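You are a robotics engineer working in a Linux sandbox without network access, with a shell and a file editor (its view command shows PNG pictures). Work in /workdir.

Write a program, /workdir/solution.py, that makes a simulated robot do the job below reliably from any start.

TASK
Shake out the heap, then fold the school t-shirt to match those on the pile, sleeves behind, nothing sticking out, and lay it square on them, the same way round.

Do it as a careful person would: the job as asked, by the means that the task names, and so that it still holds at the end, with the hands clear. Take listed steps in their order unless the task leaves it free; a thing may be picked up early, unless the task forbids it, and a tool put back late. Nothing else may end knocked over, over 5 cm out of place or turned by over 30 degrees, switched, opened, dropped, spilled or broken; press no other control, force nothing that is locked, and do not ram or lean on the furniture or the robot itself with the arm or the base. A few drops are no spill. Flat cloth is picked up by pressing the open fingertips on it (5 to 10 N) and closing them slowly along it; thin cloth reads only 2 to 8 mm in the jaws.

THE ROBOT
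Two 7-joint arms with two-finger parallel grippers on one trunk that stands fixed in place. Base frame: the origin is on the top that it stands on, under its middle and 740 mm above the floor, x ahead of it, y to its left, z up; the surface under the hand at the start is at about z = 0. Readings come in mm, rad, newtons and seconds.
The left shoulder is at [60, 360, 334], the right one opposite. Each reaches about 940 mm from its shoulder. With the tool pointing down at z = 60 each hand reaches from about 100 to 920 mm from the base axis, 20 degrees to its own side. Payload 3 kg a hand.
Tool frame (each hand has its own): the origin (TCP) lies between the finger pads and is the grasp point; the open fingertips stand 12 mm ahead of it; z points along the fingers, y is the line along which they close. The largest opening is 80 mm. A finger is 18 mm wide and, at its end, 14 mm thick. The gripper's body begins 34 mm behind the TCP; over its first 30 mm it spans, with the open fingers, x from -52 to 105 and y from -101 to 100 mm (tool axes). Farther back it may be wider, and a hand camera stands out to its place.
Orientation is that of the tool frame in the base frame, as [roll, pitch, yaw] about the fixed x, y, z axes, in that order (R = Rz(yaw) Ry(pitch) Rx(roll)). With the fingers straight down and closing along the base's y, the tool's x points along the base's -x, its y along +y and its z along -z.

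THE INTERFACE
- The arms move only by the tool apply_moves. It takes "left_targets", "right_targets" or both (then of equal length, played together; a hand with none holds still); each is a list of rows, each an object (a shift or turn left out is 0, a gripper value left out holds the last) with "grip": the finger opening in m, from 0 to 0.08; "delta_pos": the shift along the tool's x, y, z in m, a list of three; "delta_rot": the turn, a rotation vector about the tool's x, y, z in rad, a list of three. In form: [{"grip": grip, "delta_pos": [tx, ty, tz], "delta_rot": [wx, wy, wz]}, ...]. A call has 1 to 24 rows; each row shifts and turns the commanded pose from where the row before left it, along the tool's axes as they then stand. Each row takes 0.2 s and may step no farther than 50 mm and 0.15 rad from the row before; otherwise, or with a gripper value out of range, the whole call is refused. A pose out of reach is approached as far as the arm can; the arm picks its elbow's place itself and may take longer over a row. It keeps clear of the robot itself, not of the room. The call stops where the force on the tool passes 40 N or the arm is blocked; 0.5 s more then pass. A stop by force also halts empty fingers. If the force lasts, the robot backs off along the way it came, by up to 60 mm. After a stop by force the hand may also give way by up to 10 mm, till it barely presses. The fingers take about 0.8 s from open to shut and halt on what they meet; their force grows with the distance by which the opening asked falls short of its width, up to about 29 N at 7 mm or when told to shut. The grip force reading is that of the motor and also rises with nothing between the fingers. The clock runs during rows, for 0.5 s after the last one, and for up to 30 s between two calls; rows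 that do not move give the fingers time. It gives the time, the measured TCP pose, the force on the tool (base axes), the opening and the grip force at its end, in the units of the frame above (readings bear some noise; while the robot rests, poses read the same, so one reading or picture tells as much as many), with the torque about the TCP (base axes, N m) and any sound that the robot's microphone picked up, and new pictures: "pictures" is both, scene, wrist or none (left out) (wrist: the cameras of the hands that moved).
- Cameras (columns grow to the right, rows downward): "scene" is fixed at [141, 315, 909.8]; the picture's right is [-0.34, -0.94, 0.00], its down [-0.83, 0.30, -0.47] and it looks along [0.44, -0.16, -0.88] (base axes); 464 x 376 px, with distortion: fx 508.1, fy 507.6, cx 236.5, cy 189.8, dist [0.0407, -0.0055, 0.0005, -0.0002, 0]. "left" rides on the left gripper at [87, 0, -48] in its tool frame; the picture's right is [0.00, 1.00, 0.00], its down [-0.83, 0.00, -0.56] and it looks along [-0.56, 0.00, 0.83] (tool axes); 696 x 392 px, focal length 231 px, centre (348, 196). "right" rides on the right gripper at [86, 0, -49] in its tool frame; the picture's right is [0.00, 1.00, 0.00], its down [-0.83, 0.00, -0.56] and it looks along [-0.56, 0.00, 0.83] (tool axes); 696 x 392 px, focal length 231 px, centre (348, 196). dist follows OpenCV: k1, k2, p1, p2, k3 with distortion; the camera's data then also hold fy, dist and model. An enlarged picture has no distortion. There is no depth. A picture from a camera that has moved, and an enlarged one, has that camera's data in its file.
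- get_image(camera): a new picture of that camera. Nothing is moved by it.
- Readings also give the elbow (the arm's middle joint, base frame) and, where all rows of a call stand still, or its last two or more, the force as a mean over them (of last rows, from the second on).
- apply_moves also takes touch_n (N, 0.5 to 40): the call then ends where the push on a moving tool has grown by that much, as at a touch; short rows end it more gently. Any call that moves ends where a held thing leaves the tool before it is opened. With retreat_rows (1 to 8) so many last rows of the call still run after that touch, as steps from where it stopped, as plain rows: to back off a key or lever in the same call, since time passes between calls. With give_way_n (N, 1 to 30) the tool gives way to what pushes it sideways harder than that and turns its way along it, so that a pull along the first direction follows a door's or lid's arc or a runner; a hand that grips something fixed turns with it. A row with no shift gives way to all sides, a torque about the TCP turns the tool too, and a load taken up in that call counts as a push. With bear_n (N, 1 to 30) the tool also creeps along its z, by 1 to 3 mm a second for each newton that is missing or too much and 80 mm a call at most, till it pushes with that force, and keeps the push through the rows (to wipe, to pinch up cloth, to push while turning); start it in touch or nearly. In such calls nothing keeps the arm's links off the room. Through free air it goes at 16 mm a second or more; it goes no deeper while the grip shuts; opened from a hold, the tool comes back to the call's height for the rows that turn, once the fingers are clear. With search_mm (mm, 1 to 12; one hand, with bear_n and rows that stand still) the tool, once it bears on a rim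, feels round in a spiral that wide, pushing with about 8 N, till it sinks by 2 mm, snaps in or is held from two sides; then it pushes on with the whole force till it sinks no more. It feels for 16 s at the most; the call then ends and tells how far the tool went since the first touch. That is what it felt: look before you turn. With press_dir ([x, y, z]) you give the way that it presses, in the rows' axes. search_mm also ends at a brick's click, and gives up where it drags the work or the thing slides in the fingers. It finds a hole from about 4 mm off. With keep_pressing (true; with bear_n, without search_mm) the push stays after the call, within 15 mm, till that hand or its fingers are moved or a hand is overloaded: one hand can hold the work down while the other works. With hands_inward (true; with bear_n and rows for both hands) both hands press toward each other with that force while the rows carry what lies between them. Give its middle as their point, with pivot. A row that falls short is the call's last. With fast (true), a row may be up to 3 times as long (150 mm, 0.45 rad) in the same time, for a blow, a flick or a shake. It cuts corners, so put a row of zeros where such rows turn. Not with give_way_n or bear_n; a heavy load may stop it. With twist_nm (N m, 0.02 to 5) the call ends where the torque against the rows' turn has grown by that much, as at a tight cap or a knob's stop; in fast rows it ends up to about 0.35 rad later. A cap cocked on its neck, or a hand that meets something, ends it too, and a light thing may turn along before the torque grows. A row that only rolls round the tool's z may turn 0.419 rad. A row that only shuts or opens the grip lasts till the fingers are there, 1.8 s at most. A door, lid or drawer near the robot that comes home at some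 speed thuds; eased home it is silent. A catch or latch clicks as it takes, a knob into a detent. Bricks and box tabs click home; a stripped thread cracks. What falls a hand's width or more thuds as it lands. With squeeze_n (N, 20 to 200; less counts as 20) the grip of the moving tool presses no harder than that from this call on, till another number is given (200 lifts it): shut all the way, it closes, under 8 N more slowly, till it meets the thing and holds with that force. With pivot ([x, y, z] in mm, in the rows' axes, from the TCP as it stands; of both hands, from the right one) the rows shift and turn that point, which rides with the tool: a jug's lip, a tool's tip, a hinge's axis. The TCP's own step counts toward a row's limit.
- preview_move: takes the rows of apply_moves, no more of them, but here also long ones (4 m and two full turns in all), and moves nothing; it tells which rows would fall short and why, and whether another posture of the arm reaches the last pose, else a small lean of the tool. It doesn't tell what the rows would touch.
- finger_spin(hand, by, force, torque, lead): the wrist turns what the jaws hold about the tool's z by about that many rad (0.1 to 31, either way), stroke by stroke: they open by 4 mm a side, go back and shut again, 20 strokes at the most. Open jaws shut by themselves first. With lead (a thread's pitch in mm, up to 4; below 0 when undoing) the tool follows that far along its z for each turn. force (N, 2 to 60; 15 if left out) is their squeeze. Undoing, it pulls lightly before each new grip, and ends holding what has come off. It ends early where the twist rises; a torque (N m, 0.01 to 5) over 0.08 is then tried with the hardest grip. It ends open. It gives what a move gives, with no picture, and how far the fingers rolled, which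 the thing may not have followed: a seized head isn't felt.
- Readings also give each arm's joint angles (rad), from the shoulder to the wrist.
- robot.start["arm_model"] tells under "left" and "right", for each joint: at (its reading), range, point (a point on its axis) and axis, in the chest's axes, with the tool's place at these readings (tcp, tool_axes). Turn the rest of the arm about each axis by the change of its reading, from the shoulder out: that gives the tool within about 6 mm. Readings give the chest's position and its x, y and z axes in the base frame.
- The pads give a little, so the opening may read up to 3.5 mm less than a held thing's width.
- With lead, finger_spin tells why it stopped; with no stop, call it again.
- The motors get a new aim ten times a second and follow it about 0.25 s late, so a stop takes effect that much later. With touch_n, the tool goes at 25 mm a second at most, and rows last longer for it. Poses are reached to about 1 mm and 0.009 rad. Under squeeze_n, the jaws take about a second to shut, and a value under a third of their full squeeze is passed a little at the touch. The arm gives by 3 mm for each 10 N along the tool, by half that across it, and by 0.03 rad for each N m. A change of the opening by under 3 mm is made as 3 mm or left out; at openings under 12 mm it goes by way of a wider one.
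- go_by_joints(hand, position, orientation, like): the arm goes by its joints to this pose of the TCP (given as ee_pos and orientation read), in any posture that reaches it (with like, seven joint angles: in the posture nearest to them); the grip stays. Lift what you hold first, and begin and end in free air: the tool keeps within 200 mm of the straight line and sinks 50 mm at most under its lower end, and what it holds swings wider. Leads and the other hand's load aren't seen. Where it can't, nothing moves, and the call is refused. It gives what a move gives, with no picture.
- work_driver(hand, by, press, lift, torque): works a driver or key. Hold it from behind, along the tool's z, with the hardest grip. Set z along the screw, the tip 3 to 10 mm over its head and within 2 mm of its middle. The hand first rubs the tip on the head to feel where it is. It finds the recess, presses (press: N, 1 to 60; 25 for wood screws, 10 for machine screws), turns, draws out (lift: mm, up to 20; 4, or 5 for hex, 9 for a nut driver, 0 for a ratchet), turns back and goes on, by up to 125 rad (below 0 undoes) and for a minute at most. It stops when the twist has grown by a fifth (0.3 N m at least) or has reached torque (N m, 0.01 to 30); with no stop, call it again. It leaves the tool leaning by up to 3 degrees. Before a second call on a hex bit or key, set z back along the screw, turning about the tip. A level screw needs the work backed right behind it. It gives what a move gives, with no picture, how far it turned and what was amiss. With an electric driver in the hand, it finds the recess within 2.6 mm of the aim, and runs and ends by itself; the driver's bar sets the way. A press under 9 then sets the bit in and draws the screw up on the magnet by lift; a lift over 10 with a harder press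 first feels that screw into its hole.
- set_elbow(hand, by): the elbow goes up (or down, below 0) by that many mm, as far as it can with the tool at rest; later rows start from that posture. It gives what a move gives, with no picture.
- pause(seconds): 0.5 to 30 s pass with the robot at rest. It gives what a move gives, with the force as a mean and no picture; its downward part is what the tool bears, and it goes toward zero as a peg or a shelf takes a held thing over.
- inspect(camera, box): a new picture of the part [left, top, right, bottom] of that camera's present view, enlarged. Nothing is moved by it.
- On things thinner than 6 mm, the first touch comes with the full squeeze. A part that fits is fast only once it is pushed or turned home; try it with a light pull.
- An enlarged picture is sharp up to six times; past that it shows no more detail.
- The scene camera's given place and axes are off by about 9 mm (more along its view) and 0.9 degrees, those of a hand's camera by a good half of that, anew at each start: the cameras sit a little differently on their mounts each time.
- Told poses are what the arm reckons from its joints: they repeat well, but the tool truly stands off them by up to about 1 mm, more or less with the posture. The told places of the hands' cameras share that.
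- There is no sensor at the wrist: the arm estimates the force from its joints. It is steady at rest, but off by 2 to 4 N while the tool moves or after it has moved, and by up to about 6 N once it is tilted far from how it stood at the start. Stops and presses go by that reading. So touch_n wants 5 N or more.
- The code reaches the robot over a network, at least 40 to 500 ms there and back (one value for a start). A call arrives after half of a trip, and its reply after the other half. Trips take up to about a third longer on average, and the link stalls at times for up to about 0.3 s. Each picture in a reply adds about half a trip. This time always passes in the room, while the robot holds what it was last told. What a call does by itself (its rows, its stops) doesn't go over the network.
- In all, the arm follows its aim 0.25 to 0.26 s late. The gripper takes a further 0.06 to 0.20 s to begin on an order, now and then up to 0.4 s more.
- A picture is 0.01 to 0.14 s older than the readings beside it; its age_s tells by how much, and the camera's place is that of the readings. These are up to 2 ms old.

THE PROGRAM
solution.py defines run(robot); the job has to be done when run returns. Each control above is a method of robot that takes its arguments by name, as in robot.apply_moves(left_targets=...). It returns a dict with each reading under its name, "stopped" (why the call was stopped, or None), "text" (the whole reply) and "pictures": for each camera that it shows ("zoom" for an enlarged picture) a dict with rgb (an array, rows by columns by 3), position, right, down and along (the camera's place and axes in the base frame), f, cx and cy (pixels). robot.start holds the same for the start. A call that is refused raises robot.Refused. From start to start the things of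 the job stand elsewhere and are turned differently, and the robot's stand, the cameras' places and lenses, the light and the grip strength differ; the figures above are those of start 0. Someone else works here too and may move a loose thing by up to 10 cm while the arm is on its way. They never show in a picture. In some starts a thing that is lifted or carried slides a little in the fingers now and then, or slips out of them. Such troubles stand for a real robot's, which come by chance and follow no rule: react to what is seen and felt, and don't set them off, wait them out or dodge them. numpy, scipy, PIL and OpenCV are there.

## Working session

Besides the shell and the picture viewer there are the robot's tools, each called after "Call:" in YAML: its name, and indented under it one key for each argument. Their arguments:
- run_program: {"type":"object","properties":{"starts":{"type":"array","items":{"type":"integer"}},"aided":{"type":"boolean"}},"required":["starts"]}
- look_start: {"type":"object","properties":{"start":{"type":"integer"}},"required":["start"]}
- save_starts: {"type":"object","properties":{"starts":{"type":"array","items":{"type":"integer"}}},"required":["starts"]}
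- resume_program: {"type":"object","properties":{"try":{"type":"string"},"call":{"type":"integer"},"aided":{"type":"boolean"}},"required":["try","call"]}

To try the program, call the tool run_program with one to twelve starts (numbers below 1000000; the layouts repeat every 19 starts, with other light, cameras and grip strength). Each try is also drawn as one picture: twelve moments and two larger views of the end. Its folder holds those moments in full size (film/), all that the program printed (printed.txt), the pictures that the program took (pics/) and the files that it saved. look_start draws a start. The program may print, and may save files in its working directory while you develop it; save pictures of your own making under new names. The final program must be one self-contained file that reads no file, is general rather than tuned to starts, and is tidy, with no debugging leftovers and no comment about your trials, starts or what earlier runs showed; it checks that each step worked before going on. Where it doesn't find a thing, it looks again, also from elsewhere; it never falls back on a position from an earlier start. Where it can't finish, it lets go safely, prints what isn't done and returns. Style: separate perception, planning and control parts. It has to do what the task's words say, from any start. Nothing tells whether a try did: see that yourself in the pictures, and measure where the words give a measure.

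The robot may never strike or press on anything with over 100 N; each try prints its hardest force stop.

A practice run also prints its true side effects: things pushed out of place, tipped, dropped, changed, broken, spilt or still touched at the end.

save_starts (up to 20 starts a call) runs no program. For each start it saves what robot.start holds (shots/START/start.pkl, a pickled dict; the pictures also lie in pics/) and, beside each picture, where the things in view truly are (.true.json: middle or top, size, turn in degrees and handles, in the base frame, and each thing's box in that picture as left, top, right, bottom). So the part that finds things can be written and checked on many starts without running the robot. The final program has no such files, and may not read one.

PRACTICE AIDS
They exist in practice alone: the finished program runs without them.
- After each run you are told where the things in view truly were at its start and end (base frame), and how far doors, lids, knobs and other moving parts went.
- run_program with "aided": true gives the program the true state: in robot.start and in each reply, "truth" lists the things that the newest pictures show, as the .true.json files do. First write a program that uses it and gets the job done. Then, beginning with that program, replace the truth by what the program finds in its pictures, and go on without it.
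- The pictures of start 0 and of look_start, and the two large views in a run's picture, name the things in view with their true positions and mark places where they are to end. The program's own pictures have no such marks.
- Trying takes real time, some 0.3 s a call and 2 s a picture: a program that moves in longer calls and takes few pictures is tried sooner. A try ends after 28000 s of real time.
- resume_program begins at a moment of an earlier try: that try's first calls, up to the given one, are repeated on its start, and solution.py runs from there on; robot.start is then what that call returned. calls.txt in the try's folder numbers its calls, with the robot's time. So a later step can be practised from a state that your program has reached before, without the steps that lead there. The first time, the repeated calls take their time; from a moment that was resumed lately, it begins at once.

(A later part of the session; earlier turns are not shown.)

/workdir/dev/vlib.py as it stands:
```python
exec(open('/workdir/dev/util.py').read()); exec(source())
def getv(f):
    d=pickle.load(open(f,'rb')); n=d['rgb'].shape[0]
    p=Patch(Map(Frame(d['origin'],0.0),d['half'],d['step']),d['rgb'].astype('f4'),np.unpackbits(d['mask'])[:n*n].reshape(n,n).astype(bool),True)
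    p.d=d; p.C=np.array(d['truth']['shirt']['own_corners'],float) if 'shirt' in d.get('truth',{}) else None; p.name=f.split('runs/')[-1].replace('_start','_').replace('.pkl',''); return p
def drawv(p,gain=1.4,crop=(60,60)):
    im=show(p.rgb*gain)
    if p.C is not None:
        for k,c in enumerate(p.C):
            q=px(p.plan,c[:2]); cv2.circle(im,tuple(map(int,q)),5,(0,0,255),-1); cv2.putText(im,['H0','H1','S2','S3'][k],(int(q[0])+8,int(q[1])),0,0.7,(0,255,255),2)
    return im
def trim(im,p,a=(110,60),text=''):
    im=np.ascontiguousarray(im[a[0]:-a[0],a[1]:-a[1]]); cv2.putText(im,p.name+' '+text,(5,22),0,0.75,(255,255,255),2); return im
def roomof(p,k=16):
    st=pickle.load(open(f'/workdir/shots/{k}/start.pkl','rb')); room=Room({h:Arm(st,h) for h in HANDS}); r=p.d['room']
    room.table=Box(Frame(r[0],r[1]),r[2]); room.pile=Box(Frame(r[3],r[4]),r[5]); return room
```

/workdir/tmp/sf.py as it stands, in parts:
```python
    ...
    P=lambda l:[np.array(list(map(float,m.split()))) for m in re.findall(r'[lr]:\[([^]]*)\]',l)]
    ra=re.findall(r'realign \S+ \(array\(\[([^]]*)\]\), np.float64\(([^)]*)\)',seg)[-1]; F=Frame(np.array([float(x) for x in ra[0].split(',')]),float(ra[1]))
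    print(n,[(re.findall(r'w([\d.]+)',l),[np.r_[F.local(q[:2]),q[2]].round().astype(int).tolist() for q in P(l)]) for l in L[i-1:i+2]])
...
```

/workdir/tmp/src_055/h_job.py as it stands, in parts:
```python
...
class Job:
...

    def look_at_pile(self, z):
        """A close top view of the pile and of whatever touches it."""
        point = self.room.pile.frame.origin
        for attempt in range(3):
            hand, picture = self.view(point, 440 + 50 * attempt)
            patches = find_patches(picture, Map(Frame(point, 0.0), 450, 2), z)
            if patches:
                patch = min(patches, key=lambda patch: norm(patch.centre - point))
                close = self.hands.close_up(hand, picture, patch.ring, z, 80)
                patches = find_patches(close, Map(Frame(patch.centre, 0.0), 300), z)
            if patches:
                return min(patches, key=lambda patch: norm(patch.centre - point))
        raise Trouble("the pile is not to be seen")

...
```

View /workdir/tmp/m1.png

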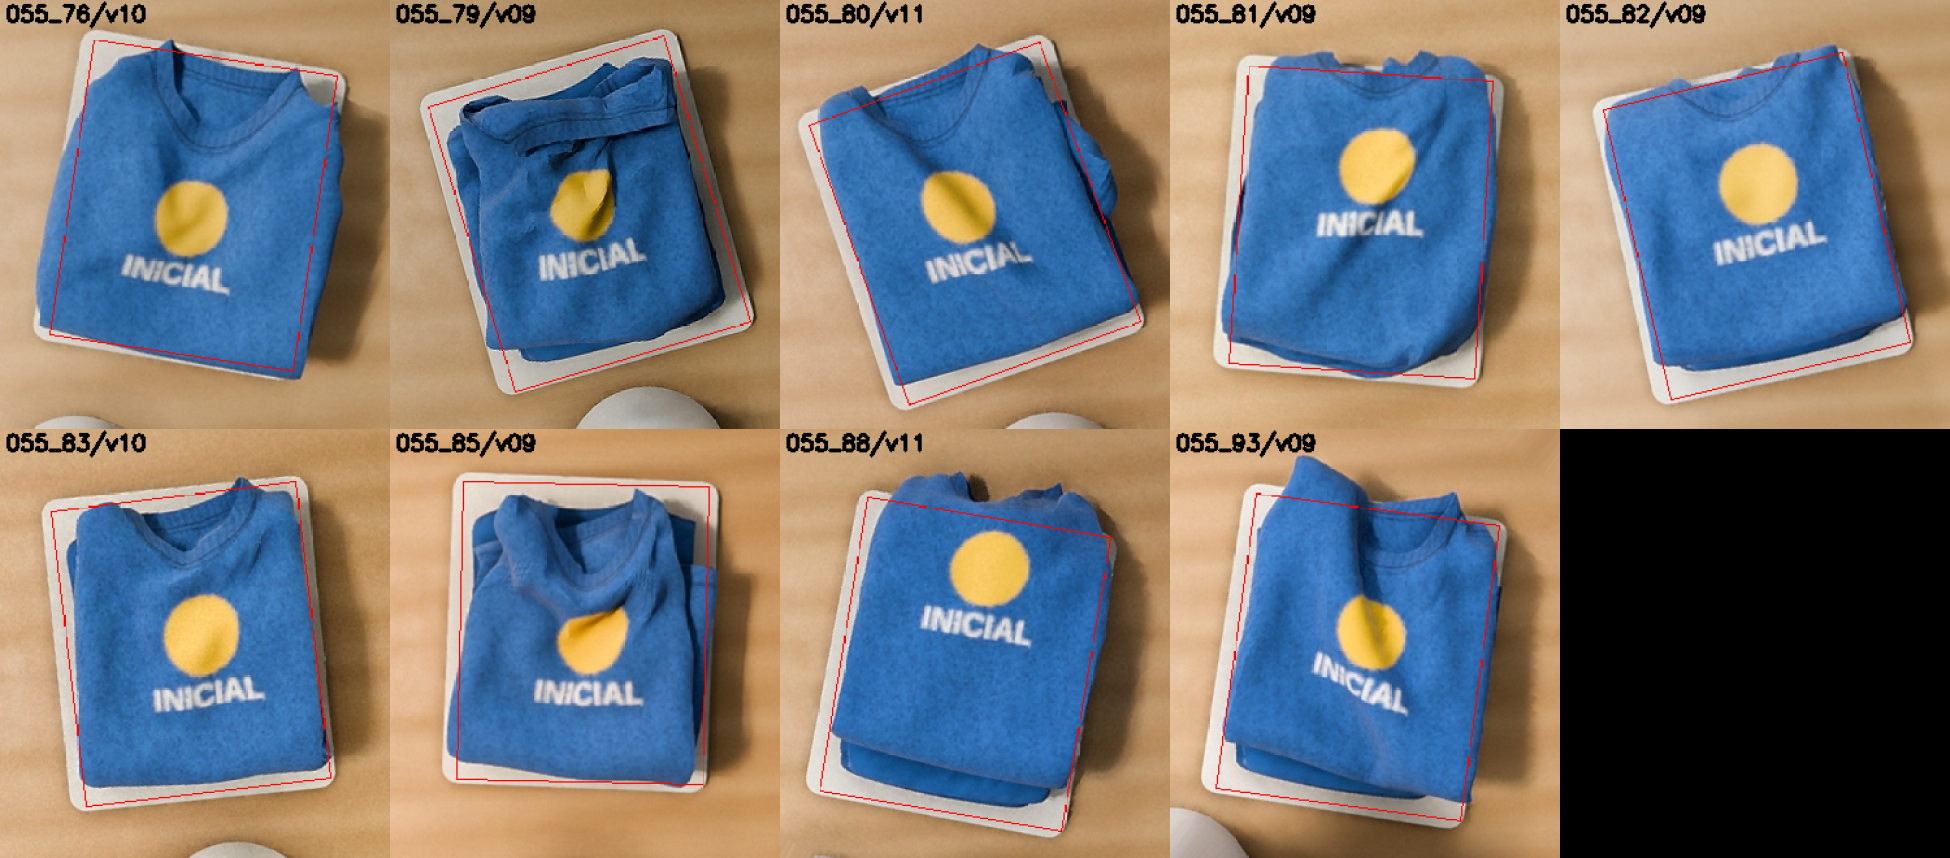

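View /workdir/tmp/m.png

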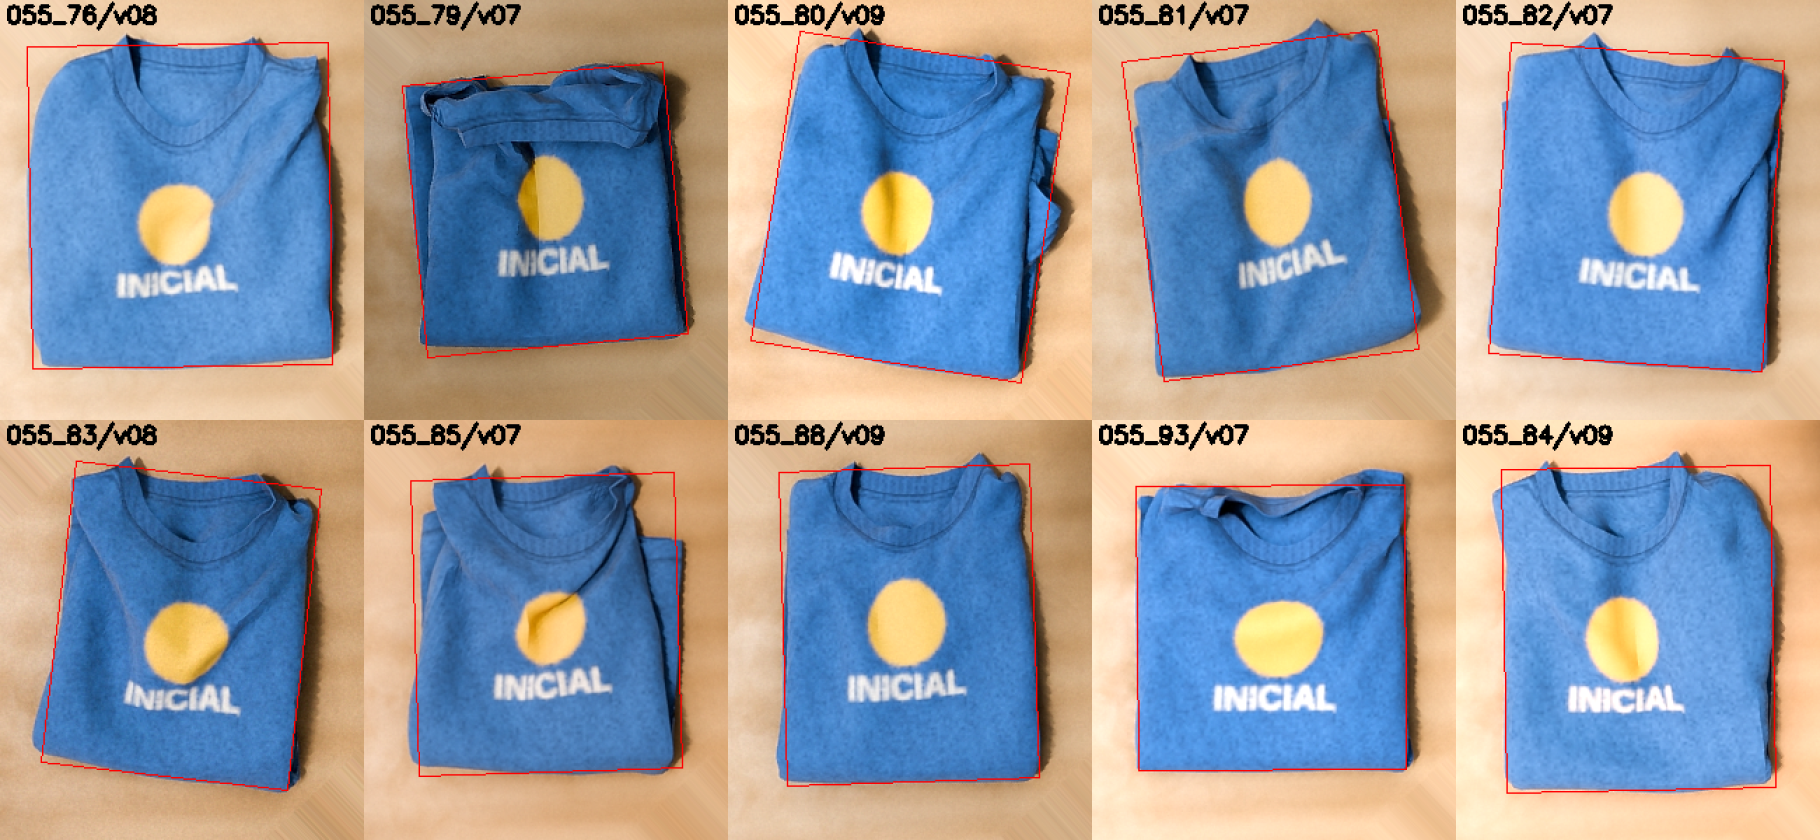

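```bash
cd /workdir; for k in 88 82 76 83 81; do echo == $k; grep -A14 "plan_lay_on_pile" runs/055_start$k/log.txt | grep -v "^    " | cut -c1-200 | head -11; done; for k in 76 79 80 81 82 83 84 85 86 88 93; do grep plan_half_fold runs/055_start$k/log.txt | tail -1| sed 's/np.float64//g;s/np.int64//g' | cut -c1-200; done
```

```text
== 88
   plan_lay_on_pile 0.3s 27
   PREVIEW True {'left': [210.2, -409.01, 218.09, -1.73, 0.11, -0.87], 'right': [187.57, -544.54, 218.09, 1.41, 0.14, 0.14]}
#130 apply  t=322/1167 l:[ 210 -410  250] F[-1 -1  1] w8.5 q[ 0.7  1.2  1.   1.  -0.1  1.2 -0.5] r:[ 188 -544  249] F[ 2  1 -2] w8.7 q 
#131 pause ['seconds'] t=324/1175 
   PREVIEW True {'left': [240.21, -414.02, 203.84, -1.73, 0.14, -0.86], 'right': [217.57, -549.55, 203.84, 1.41, 0.13, 0.15]}
   HANGING H0[-104   33  256] H1[-108  -34  247] S2[-103  -10  208] S3[-113  -41  203] N[-94  -4 230] C[-117    0  182] top 269.0
#135 apply  t=328/1202 l:[ 351 -434   87] F[-1  0  0] w8.2 q r:[ 329 -568   89] F[ 1 -1  0] w8.7 q 
#136 apply  t=333/1232 l:[ 351 -434   87] F[ 0  0 -1] w30.2 q r:[ 329 -568   89] F[ 1 -1 -1] w29.6 q 
#137 apply  t=335/1240 l:[ 405 -441  175] F[ 2  0 -3] w30.2 q r:[ 382 -577  175] F[ 0 -1 -1] w29.6 q 
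#138 apply  t=341/1245 l:[637 299 402] F[-1  1 -2] w80.0 q r:[ 357 -539  409] F[ 1  0 -2] w80.0 q 
#139 apply  t=344/1247 l:[350 603 426] F[-1  1  3] w80.0 q r:[ 336 -513  440] F[1 0 0] w80.0 q 
== 82
   plan_lay_on_pile 0.5s 27
   PREVIEW False {'left': [233.21, -347.94, 216.74, -1.34, -0.4, -0.6], 'right': [267.56, -493.68, 216.74, 1.79, 0.0, 0.0]}
   PREVIEW True {'left': [233.21, -347.94, 216.74, -1.34, -0.2, -0.6], 'right': [267.56, -493.68, 216.74, 1.79, 0.14, 0.14]}
#103 apply  t=237/915 l:[ 233 -349  249] F[1 0 0] w9.2 q[ 0.4  1.1  1.2  1.5 -0.5  1.   0.1] r:[ 268 -494  248] F[ 0  2 -1] w9.9 q 
#104 pause ['seconds'] t=238/933 
   PREVIEW True {'left': [262.56, -341.03, 202.65, -1.34, -0.17, -0.61], 'right': [296.91, -486.76, 202.65, 1.79, 0.13, 0.15]}
   HANGING H0[-104   47  248] H1[-105  -39  251] S2[-107  -44  252] S3[-133   21  199] N[-90 -11 232] C[-117    1  186] top 269.0
#108 apply  t=242/975 l:[ 370 -315   90] F[-1 -3  1] w8.8 q r:[ 407 -461   88] F[1 1 0] w9.9 q[ 1.2 -0.7 -1.8  2.7 -1.   0.7 -1.4] 
#109 apply  t=244/985 l:[ 371 -315   90] F[-1 -2  1] w30.3 q r:[ 407 -461   88] F[1 0 0] w29.9 q[ 1.2 -0.7 -1.8  2.7 -1.   0.7 -1.4] 
#110 apply  t=245/1000 l:[ 422 -304  176] F[-1 -2  0] w29.9 q r:[ 457 -449  176] F[-1  1  0] w29.9 q[ 1.1 -0.7 -1.5  2.6 -0.8  0.9 -1.5] 
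#111 apply  t=251/1006 l:[424 562 394] F[-1 -2  0] w79.9 q r:[ 398 -407  412] F[-1  1 -2] w79.9 q 
== 76
   plan_lay_on_pile 0.4s 27
   PREVIEW True {'left': [219.64, -360.28, 223.8, -1.72, -0.16, -0.7], 'right': [194.27, -529.44, 223.8, 1.42, 0.0, 0.0]}
#121 apply  t=330/1124 l:[ 219 -360  255] F[ 0 -1 -1] w6.4 q[ 0.6  0.9  1.   1.4  0.   1.  -0.5] r:[ 193 -530  255] F[0 2 1] w7.5 q 
#122 pause ['seconds'] t=332/1136 
   PREVIEW True {'left': [250.86, -364.96, 208.86, -1.72, -0.13, -0.71], 'right': [225.48, -534.12, 208.86, 1.42, 0.0, 0.0]}
   HANGING H0[-99  25 265] H1[-111  -45  251] S2[-110  -73  199] S3[-117   46  191] N[-84 -12 243] C[-125   -2  186] top 276.0
#126 apply  t=338/1178 l:[ 366 -384   88] F[-1 -1  0] w6.2 q r:[ 341 -553   88] F[0 2 2] w7.5 q 
#127 apply  t=344/1215 l:[ 366 -384   88] F[-1 -1 -1] w30.1 q r:[ 341 -553   88] F[1 2 2] w30.6 q 
#128 apply  t=347/1223 l:[ 419 -390  175] F[-1 -1 -1] w30.1 q r:[ 395 -558  175] F[0 2 0] w30.6 q 
#129 apply  t=354/1227 l:[520 487 364] F[0 0 0] w79.9 q r:[ 360 -493  378] F[-2  3  0] w80.1 q 
#130 apply  t=355/1228 l:[350 604 421] F[-1  0  0] w79.9 q r:[ 348 -475  440] F[-3  2  1] w80.1 q 
== 83
   plan_lay_on_pile 0.5s 27
   PREVIEW True {'left': [198.33, -266.74, 221.9, -1.45, -0.37, -0.34], 'right': [214.24, -399.81, 221.9, 1.69, 0.56, -0.22]}
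#111 apply  t=279/1068 l:[ 199 -267  255] F[-2 -2 -2] w7.0 q[ 0.1  0.7  1.3  2.1 -0.6  0.6  0.1] r:[ 214 -400  254] F[ 3  0 -2] w8.3 q 
#112 pause ['seconds'] t=280/1082 
   PREVIEW True {'left': [229.29, -263.04, 207.19, -1.45, -0.35, -0.36], 'right': [245.2, -396.11, 207.19, 1.69, 0.57, -0.18]}
   HANGING H0[-95  24 250] H1[-107  -40  249] S2[-128  -64  203] S3[-101   15  192] N[-85  -2 246] C[-123   -6  185] top 280.0
#116 apply  t=284/1121 l:[ 345 -250   87] F[-3 -1 -1] w7.0 q r:[ 362 -382   87] F[-1 -2  2] w7.9 q 
#117 apply  t=285/1128 l:[ 345 -249   87] F[-2 -1 -1] w30.1 q r:[ 362 -382   88] F[ 0 -2  1] w30.1 q 
#118 apply  t=287/1138 l:[ 396 -243  175] F[-1  0 -1] w30.1 q[ 0.2  0.8  0.9  1.8 -0.8  0.7  0. ] r:[ 412 -376  175] F[0 0 0] w30.1 q 
#119 go_by ['hand'] t=289/1140 l:[ 397 -244  175] F[ 0 -1 -2] w30.1 q 
#120 apply  t=296/1147 l:[347 605 419] F[-1  0  0] w79.9 q r:[ 356 -314  440] F[ 0 -2 -2] w79.9 q 
== 81
   plan_lay_on_pile 0.6s 27
   PREVIEW True {'left': [239.34, -305.24, 223.98, -1.63, -0.28, -0.41], 'right': [230.52, -443.31, 223.98, 1.51, 0.0, 0.0]}
#110 apply  t=267/954 l:[ 240 -305  255] F[ 2 -1 -2] w7.6 q r:[ 231 -443  256] F[ 2  1 -1] w8.2 q 
#111 pause ['seconds'] t=269/962 
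   PREVIEW True {'left': [270.87, -307.25, 209.02, -1.63, -0.26, -0.42], 'right': [262.05, -445.33, 209.02, 1.51, 0.0, 0.0]}
   HANGING H0[-108   38  256] H1[-7 53 63] S2[-108  -16  175] S3[-127   47  184] N[-98  -6 231] C[-118    5  168] top 274.0
#115 apply  t=273/1012 l:[ 388 -315   88] F[0 0 1] w7.6 q r:[ 380 -452   88] F[1 0 0] w7.9 q[ 1.  -0.  -1.3  2.9 -0.1  0.2 -1.7] 
#116 apply  t=274/1023 l:[ 388 -315   88] F[0 0 0] w29.7 q r:[ 380 -452   88] F[1 0 0] w30.0 q[ 1.  -0.  -1.3  2.9 -0.1  0.2 -1.7] 
#117 apply  t=277/1037 l:[ 440 -318  175] F[-1 -1 -1] w29.7 q r:[ 432 -456  174] F[0 0 1] w30.0 q 
#118 apply  t=282/1045 l:[422 561 398] F[ 1  0 -2] w79.9 q r:[ 388 -390  412] F[ 0  0 -3] w79.9 q 
#119 apply  t=283/1046 l:[348 604 423] F[ 1 -2 -1] w79.9 q r:[ 382 -384  440] F[ 0 -1  0] w79.9 q 
   plan_half_fold 0.2s (23, {'left': [[255.0, 111.0], [554.0, 110.0]], 'right': [[249.0, -49.0], [559.0, -50.0]]}, 'drag', (84), 'fold', -188)
   plan_half_fold 0.3s (11, {'left': [[210.0, 122.0], [505.0, 149.0]], 'right': [[218.0, -17.0], [522.0, 10.0]]}, 'drag', (96), 'fold', -192)
   plan_half_fold 0.2s (23, {'left': [[200.0, 111.0], [519.0, 62.0]], 'right': [[177.0, -41.0], [496.0, -90.0]]}, 'drag', (72), 'fold', -192)
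   plan_half_fold 0.2s (28, {'left': [[241.0, 116.0], [541.0, 140.0]], 'right': [[238.0, -41.0], [568.0, -15.0]]}, 'drag', (72), 'fold', -193)
   plan_half_fold 0.2s (18, {'left': [[249.0, 97.0], [554.0, 90.0]], 'right': [[235.0, -63.0], [560.0, -70.0]]}, 'drag', (72), 'fold', -186)
   plan_half_fold 0.2s (33, {'left': [[223.0, 113.0], [512.0, 83.0]], 'right': [[197.0, -36.0], [507.0, -68.0]]}, 'drag', (84), 'fold', -191)
   plan_half_fold 0.2s (26, {'left': [[207.0, 82.0], [516.0, 89.0]], 'right': [[211.0, -76.0], [518.0, -69.0]]}, 'drag', (72), 'fold', -193)
   plan_half_fold 0.2s (14, {'left': [[243.0, 98.0], [565.0, 98.0]], 'right': [[228.0, -36.0], [579.0, -36.0]]}, 'drag', (60), 'fold', -177)
   plan_half_fold 0.2s (13, {'left': [[248.0, 129.0], [567.0, 124.0]], 'right': [[235.0, -13.0], [576.0, -18.0]]}, 'drag', (72), 'fold', -197)
   plan_half_fold 0.2s (24, {'left': [[196.0, 62.0], [515.0, 45.0]], 'right': [[180.0, -82.0], [516.0, -99.0]]}, 'drag', (60), 'fold', -190)
   plan_half_fold 0.2s (33, {'left': [[207.0, 84.0], [502.0, 61.0]], 'right': [[180.0, -63.0], [506.0, -89.0]]}, 'drag', (72), 'fold', -184)
```

```bash
cd /workdir; for k in 76 78 82 86 88; do echo "== $k"; grep -E "^LOOK|folding_place|END" runs/055_start$k/log.txt | sed 's/look_at_pile/pile/; s/call [0-9]*//; s/area.*//' | tr '\n' ';' | cut -c1-900; echo; done; grep -E "^#" runs/055_start76/log.txt | sed -n 22,75p | cut -c1-150
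```

```text
== 76
LOOK v00 pile(45.0,)  t=30 after [] ;   folding_place 29.0s (array([619.5,  30. ]), np.float64(0.0));LOOK v01 look(6,)  t=45 after [] ;LOOK v02 look(6,)  t=80 after ['shake'] ;LOOK v03 look(6,)  t=113 after ['ends'] ;LOOK v04 look(6,)  t=151 after ['hem'] ;LOOK v05 look(6,)  t=187 after ['shoulders'] ;LOOK v06 look(10,)  t=220 after ['fold'] ;LOOK v07 look(10,)  t=251 after ['fold'] ;LOOK v08 look(10,)  t=295 after ['fold'] ;LOOK v09 pile(45.0,)  t=301 after ['fold'] ;LOOK v10 pile(62.0,)  t=355 after ['stack'] ;END;

== 78
LOOK v00 pile(45.0,)  t=27 after [] ;   folding_place 69.4s (array([589.5,  45. ]), np.float64(0.0));LOOK v01 look(6,)  t=48 after [] ;LOOK v02 look(6,)  t=79 after ['shake'] ;LOOK v03 look(6,)  t=114 after ['ends'] ;LOOK v04 look(6,)  t=146 after ['shake'] ;LOOK v05 look(6,)  t=172 after ['ends'] ;LOOK v06 look(6,)  t=224 after ['hem'] ;END;

== 82
LOOK v00 pile(45.0,)  t=26 after [] ;   folding_place 40.1s (array([604.5,   0. ]), np.float64(0.0));LOOK v01 look(6,)  t=40 after [] ;LOOK v02 look(6,)  t=70 after ['shake'] ;LOOK v03 look(6,)  t=103 after ['ends'] ;LOOK v04 look(6,)  t=131 after ['shoulders'] ;LOOK v05 look(10,)  t=160 after ['fold'] ;LOOK v06 look(10,)  t=182 after ['fold'] ;LOOK v07 look(10,)  t=204 after ['fold'] ;LOOK v08 pile(45.0,)  t=209 after ['fold'] ;LOOK v09 pile(62.0,)  t=252 after ['stack'] ;END;

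== 86
LOOK v00 pile(45.0,)  t=31 after [] ;   folding_place 37.2s (array([619.5,  45. ]), np.float64(0.0));LOOK v01 look(6,)  t=46 after [] ;LOOK v02 look(6,)  t=79 after ['shake'] ;LOOK v03 look(6,)  t=112 after ['ends'] ;LOOK v04 look(6,)  t=146 after ['hem'] ;LOOK v05 look(6,)  t=184 after ['shoulders'] ;LOOK v06 look(6,)  t=212 after ['hem'] ;LOOK v07 look(6,)  t=244 after ['shoulders'] ;LOOK v08 look(10,)  t=273 after ['fold'] ;LOOK v09 look(10,)  t=295 after ['fold'] ;LOOK v10 look(10,)  t=330 after ['fold'] ;END;

== 88
LOOK v00 pile(45.0,)  t=27 after [] ;   folding_place 41.4s (array([556.7, -52.3]), np.float64(-0.15));LOOK v01 look(6,)  t=42 after [] ;LOOK v02 look(6,)  t=71 after ['shake'] ;LOOK v03 look(6,)  t=107 after ['ends'] ;LOOK v04 look(6,)  t=134 after ['sleeves'] ;LOOK v05 look(6,)  t=160 after ['hem'] ;LOOK v06 look(6,)  t=191 after ['shoulders'] ;LOOK v07 look(10,)  t=220 after ['fold'] ;LOOK v08 look(10,)  t=262 after ['fold'] ;LOOK v09 look(10,)  t=292 after ['fold'] ;LOOK v10 pile(45.0,)  t=297 after ['fold'] ;LOOK v11 pile(62.0,)  t=344 after ['stack'] ;END;

#37 apply  t=88/160 l:[388 198  20] F[-2 -1  0] w40.0 q r:[ 412 -266   21] F[1 1 0] w40.0 q 
#38 apply ['bear_n'] t=91/175 l:[388 179  16] F[-3  1  8] w2.9 q r:[ 401 -248   15] F[0 0 6] w3.1 q 
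#39 apply  t=95/196 l:[292 213 444] F[ 0 -1  0] w2.6 q r:[ 289 -213  444] F[-1  2  0] w3.1 q 
#40 apply ['touch_n'] t=98/211 l:[293 261 444] F[-1 -4 -1] w3.1 q r:[ 289 -261  443] F[0 5 1] w3.3 q stopped in row 4 (right hand): the force on the t
#41 apply  t=100/218 l:[153 247 420] F[-1 -2 -2] w2.9 q r:[ 154 -247  421] F[-1  2 -1] w3.1 q 
#42 apply  t=104/237 l:[555 246  20] F[-2 -1  0] w2.9 q r:[ 557 -247   22] F[1 1 2] w3.1 q 
#43 apply  t=106/243 l:[555 246  21] F[-1  0  0] w29.7 q r:[ 558 -247   22] F[0 0 2] w30.1 q 
#44 apply  t=108/248 l:[558 267 111] F[-1  0 -1] w29.7 q r:[ 569 -265  111] F[0 1 0] w30.1 q 
#45 apply  t=113/251 l:[353 604 420] F[ 0 -1  0] w80.1 q r:[405  31 439] F[0 1 0] w79.6 q 
#48 apply  t=120/258 l:[274 139  90] F[ 0  0 -1] w40.0 q[-0.3 -0.2  1.2  2.9  0.5  0.3  1.2] r:[ 273 -152   91] F[-1  0  0] w39.6 q 
#49 apply  t=121/259 l:[274 139 180] F[-1  0 -2] w40.0 q[ 0.  -0.6  0.9  2.9  0.7  0.8  1.1] 
#50 go_by ['hand'] t=124/261 l:[273 139 180] F[0 0 0] w40.0 q 
#51 apply  t=125/262 l:[276 139  90] F[-1  1  0] w40.0 q r:[ 273 -150   90] F[-1  0  1] w39.6 q 
#52 apply  t=127/265 l:[276 140  21] F[-1 -1  1] w40.0 q r:[ 274 -150   21] F[-1  1  1] w39.6 q 
#53 apply ['bear_n'] t=130/280 l:[290 125  14] F[ 0 -1  2] w3.1 q r:[ 288 -137   15] F[-2  1  4] w3.3 q 
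#54 apply  t=133/296 l:[303 158 482] F[-1 -1  1] w3.1 q r:[ 302 -101  483] F[-1  2  0] w3.3 q 
#55 apply  t=135/303 l:[154 161 459] F[-1 -1 -1] w3.1 q r:[ 154 -100  460] F[0 2 1] w3.3 q 
#56 apply  t=139/321 l:[597 160  23] F[-2  0  1] w3.1 q r:[598 -98  22] F[0 2 1] w3.3 q 
#57 apply  t=145/369 l:[597 160  22] F[-1  0  0] w30.1 q r:[597 -97  22] F[-1  2  0] w30.4 q 
#58 apply  t=146/428 l:[600 181 111] F[ 0 -1 -1] w30.1 q r:[ 599 -121  110] F[-1  2  1] w30.4 q 
#59 apply  t=151/450 l:[351 606 419] F[0 0 0] w79.6 q r:[447  61 439] F[-1  0  0] w79.9 q 
#62 apply  t=159/509 l:[278 174  89] F[ 0 -1  0] w39.6 q r:[ 284 -107   91] F[-2  2  1] w39.8 q 
#63 apply  t=161/546 l:[279 173  22] F[-1  0  0] w39.6 q r:[ 285 -108   20] F[0 1 0] w39.8 q 
#64 apply ['bear_n'] t=164/596 l:[296 166  16] F[-1  0  7] w3.7 q r:[ 302 -101   15] F[-1  1  5] w2.6 q 
#65 apply  t=168/618 l:[533 163 443] F[0 0 0] w3.7 q[ 1.5 -0.3 -1.   2.  -0.3  1.4 -1.4] r:[ 533 -104  444] F[-1  3  0] w2.6 q 
#66 apply  t=170/627 l:[667 162 419] F[-2 -1 -1] w3.7 q[ 1.2  0.4 -1.1  1.5  0.4  1.4 -1.9] r:[ 668 -105  419] F[0 2 1] w2.6 q 
#67 apply  t=174/647 l:[264 163  23] F[0 0 0] w3.7 q r:[ 261 -105   24] F[0 1 2] w2.6 q 
#68 apply  t=176/654 l:[264 163  23] F[-1  0  0] w29.7 q r:[ 261 -105   24] F[0 1 2] w29.7 q 
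#69 apply  t=178/660 l:[243 172 110] F[-1  0  0] w29.7 q[ 1.6 -0.3 -1.   3.  -0.5  0.7 -0.9] r:[ 243 -110  110] F[1 1 0] w29.7 q 
#70 apply  t=179/661 l:[243 172 180] F[ 0  0 -1] w29.7 q 
#71 go_by ['hand'] t=182/664 l:[243 171 180] F[0 1 0] w29.7 q 
#72 apply  t=187/667 l:[352 606 418] F[-1 -1 -1] w79.4 q r:[470  59 441] F[-1  1  0] w80.1 q 
#75 apply  t=198/679 l:[ 601 -128  178] F[-1 -1  1] w36.5 q r:[ 328 -204  178] F[0 2 1] w40.0 q 
#76 apply  t=199/681 l:[ 602 -128   89] F[ 0 -1 -1] w36.5 q r:[ 328 -203   91] F[-1  3  1] w40.0 q 
#77 apply  t=201/685 l:[ 605 -127   21] F[-1 -1 -1] w36.5 q r:[ 326 -201   20] F[-1  1  0] w40.0 q 
#78 apply ['bear_n'] t=204/698 l:[ 605 -111   14] F[-1 -2  7] w3.1 q r:[ 326 -182   15] F[-2  0  6] w3.1 q 
#79 apply  t=206/711 l:[608 -16  21] F[-2 -2  2] w3.1 q r:[324  53  23] F[-1  2  2] w3.1 q 
#80 apply  t=208/719 l:[608 -16  21] F[-2 -1  1] w29.9 q r:[324  53  23] F[-1  2  2] w29.9 q 
#81 apply  t=210/726 l:[612   8 112] F[-1 -1  0] w29.9 q r:[325  53 112] F[-1  2  0] w29.9 q 
#82 apply  t=216/730 l:[354 606 420] F[-1 -1  1] w80.1 q r:[326  52 202] F[-1  1  0] w80.1 q 
#83 apply  t=220/733 l:[353 606 420] F[-1 -1  1] w80.1 q r:[449  49 440] F[-3  2 -1] w80.1 q 
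#86 apply  t=229/741 l:[599 291 378] F[-2 -1  0] w35.4 q r:[280 206  90] F[0 2 0] w40.0 q 
#87 apply  t=232/743 l:[611 179  89] F[-1 -1 -1] w35.4 q r:[280 206  90] F[0 2 0] w40.0 q 
#88 apply  t=234/748 l:[610 177  21] F[-1 -1  0] w35.4 q r:[278 207  21] F[-1  1  1] w40.0 q 
#89 apply ['bear_n'] t=236/774 l:[611 159  14] F[-2  2  7] w2.9 q r:[277 188  18] F[-2  3  6] w3.3 q 
#90 apply  t=238/790 l:[615  73  22] F[-2 -1  1] w2.9 q r:[278  50  22] F[0 2 2] w3.3 q 
#91 apply  t=244/824 l:[615  73  22] F[-1 -1  0] w29.7 q r:[278  50  22] F[0 1 0] w30.1 q 
#92 apply  t=246/831 l:[617  50 111] F[-1 -2 -2] w29.7 q r:[277  51 112] F[-3  2 -1] w30.4 q 
#93 apply  t=251/834 l:[349 604 420] F[-1 -2 -1] w79.9 q r:[453  89 440] F[-2  1  0] w80.1 q 
#96 apply  t=258/840 l:[232 113  94] F[-1 -1  0] w41.8 q r:[227 -50  96] F[0 2 0] w42.0 q 
#97 apply  t=261/851 l:[235 111  26] F[-1 -1  0] w41.8 q r:[228 -48  26] F[1 2 1] w42.0 q 
#98 apply ['bear_n'] t=264/870 l:[256 111  17] F[-2 -1  2] w0.0 q r:[249 -48  17] F[0 0 5] w3.3 q 
#99 apply  t=266/876 l:[256 111  24] F[ 0 -1  0] w0.0 q 
#100 apply  t=267/884 l:[257 111  24] F[ 0 -1  0] w41.8 q 
```

```bash
cd /workdir; for k in 76 79 80 81 82 83 84 85 86 88 93; do echo "$k: $(grep -A9 plan_half_fold runs/055_start$k/log.txt | tail -9 | grep bear_n | sed 's/q[^r]*//g' | cut -c1-130 | tr '\n' '|')"; done; cat tmp/gr.py; cat tmp/big.py
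```

```text
76: #98 apply ['bear_n'] t=264/870 l:[256 111  17] F[-2 -1  2] w0.0 r:[249 -48  17] F[0 0 5] w3.3 |#103 apply ['bear_n'] t=274/918 l:[264 112  17] F[-3 -1  6] w3.5 |
79: #82 apply ['bear_n'] t=197/771 l:[211 123  16] F[-2  0  7] w1.0 r:[219 -18  21] F[0 2 3] w3.6 |#87 apply ['bear_n'] t=204/805 l:[220 123  18] F[-3 -2  6] w4.7 |
80: #109 apply ['bear_n'] t=272/986 l:[201 111  20] F[-1 -1  1] w1.4 r:[178 -40  17] F[0 0 5] w4.0 |#114 apply ['bear_n'] t=280/1038 l:[208 108  19] F[-2 -1  1] w2.5 |
81: #90 apply ['bear_n'] t=217/759 l:[242 115  17] F[-4  1  5] w4.3 r:[240 -41  16] F[-1  1  6] w4.3 |
82: #84 apply ['bear_n'] t=192/730 l:[249  97  18] F[-2 -1  3] w2.0 r:[236 -62  16] F[-1  1  5] w3.1 |
83: #93 apply ['bear_n'] t=233/887 l:[223 113  18] F[-3 -2  5] w2.3 r:[198 -36  20] F[ 0 -1  4] w3.1 |
84: #108 apply ['bear_n'] t=265/953 l:[206  81  16] F[1 0 6] w2.6 r:[213 -75  16] F[ 0 -1  5] w3.1 |
85: #80 apply ['bear_n'] t=188/746 l:[243  98  19] F[-2  0  2] w2.2 r:[231 -34  16] F[0 1 7] w3.5 |
86: #116 apply ['bear_n'] t=308/1090 l:[248 130  16] F[0 0 6] w1.8 r:[236 -12  16] F[-4  1  6] w2.5 |
88: #114 apply ['bear_n'] t=273/970 l:[197  61  16] F[-3 -1  6] w3.6 r:[182 -82  18] F[-2 -2  5] w3.5 |
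93: #89 apply ['bear_n'] t=210/754 l:[209  84  18] F[-1  0  2] w2.6 r:[180 -62  17] F[-2  1  6] w3.8 |
# grips (from the log) drawn on the view before them: cols scale RUN_startK/vNN...
exec(open('/workdir/dev/vlib.py').read()); import re
ims=[]
for n in sys.argv[3:]:
    p=getv(f'/workdir/runs/{n}.pkl'); im=drawv(p,1.25); L=open(f'/workdir/runs/{n[:-4]}/log.txt').read(); L=L[L.index('LOOK '+n[-3:]):].split('\n')[1:]
    prev=None
    for l in L:
        if l.startswith('LOOK'): break
        if 'bear_n' in l:
            for h,x,w in re.findall(r'([lr]):\[([^\]]*)\] F\[[^\]]*\] w([\d.]+)',l):
                b=np.array(x.split(),float)[:2]; m=re.search(h+r':\[([^\]]*)\]',prev); a=np.array(m.group(1).split(),float)[:2]
                cv2.arrowedLine(im,tuple(px(p.plan,2*a-b).tolist()),tuple(px(p.plan,b).tolist()),(0,255,0) if float(w)>1.7 else (0,0,255),2); cv2.putText(im,w,tuple(px(p.plan,b).tolist()),0,0.5,(255,255,255),1)
        if l.startswith('#'): prev=l
    c=im.shape[0]//2; im=np.ascontiguousarray(im[c-270:c+270,c-310:c+310]); cv2.putText(im,p.name,(4,16),0,0.55,(0,0,0),2); ims.append(im)
sheet(ims,int(sys.argv[1]),float(sys.argv[2]))
exec(open('/workdir/dev/vlib.py').read())
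ims=[]
for n in sys.argv[3:]:
    p=getv(f'/workdir/runs/{n}.pkl'); im=drawv(p,1.25); c=im.shape[0]//2; b=np.ptp(p.ring[:,1])/2+45
    im=np.ascontiguousarray(im[c-250:c+260,c-int(max(b,130)):c+int(max(b,130))]); cv2.putText(im,p.name,(4,16),0,0.55,(0,0,0),2); ims.append(im)
sheet(ims,int(sys.argv[1]),float(sys.argv[2]))
```

```bash
cd /workdir; sed -i 's/im\[c-270:c+270,c-310:c+310\]/im[c-250:c+250,c-W:c+W]/; s/^ims=\[\]/ims=[]; W=int(__import__("os").environ.get("W",310))/' tmp/gr.py; W=150 python3 tmp/gr.py 6 1.0 055_start76/v07 055_start79/v06 055_start80/v08 055_start81/v06 055_start82/v06 055_start83/v07 055_start84/v08 055_start85/v06 055_start86/v09 055_start88/v08 055_start93/v06 055_start86/v10
```

```text
(no output)
```

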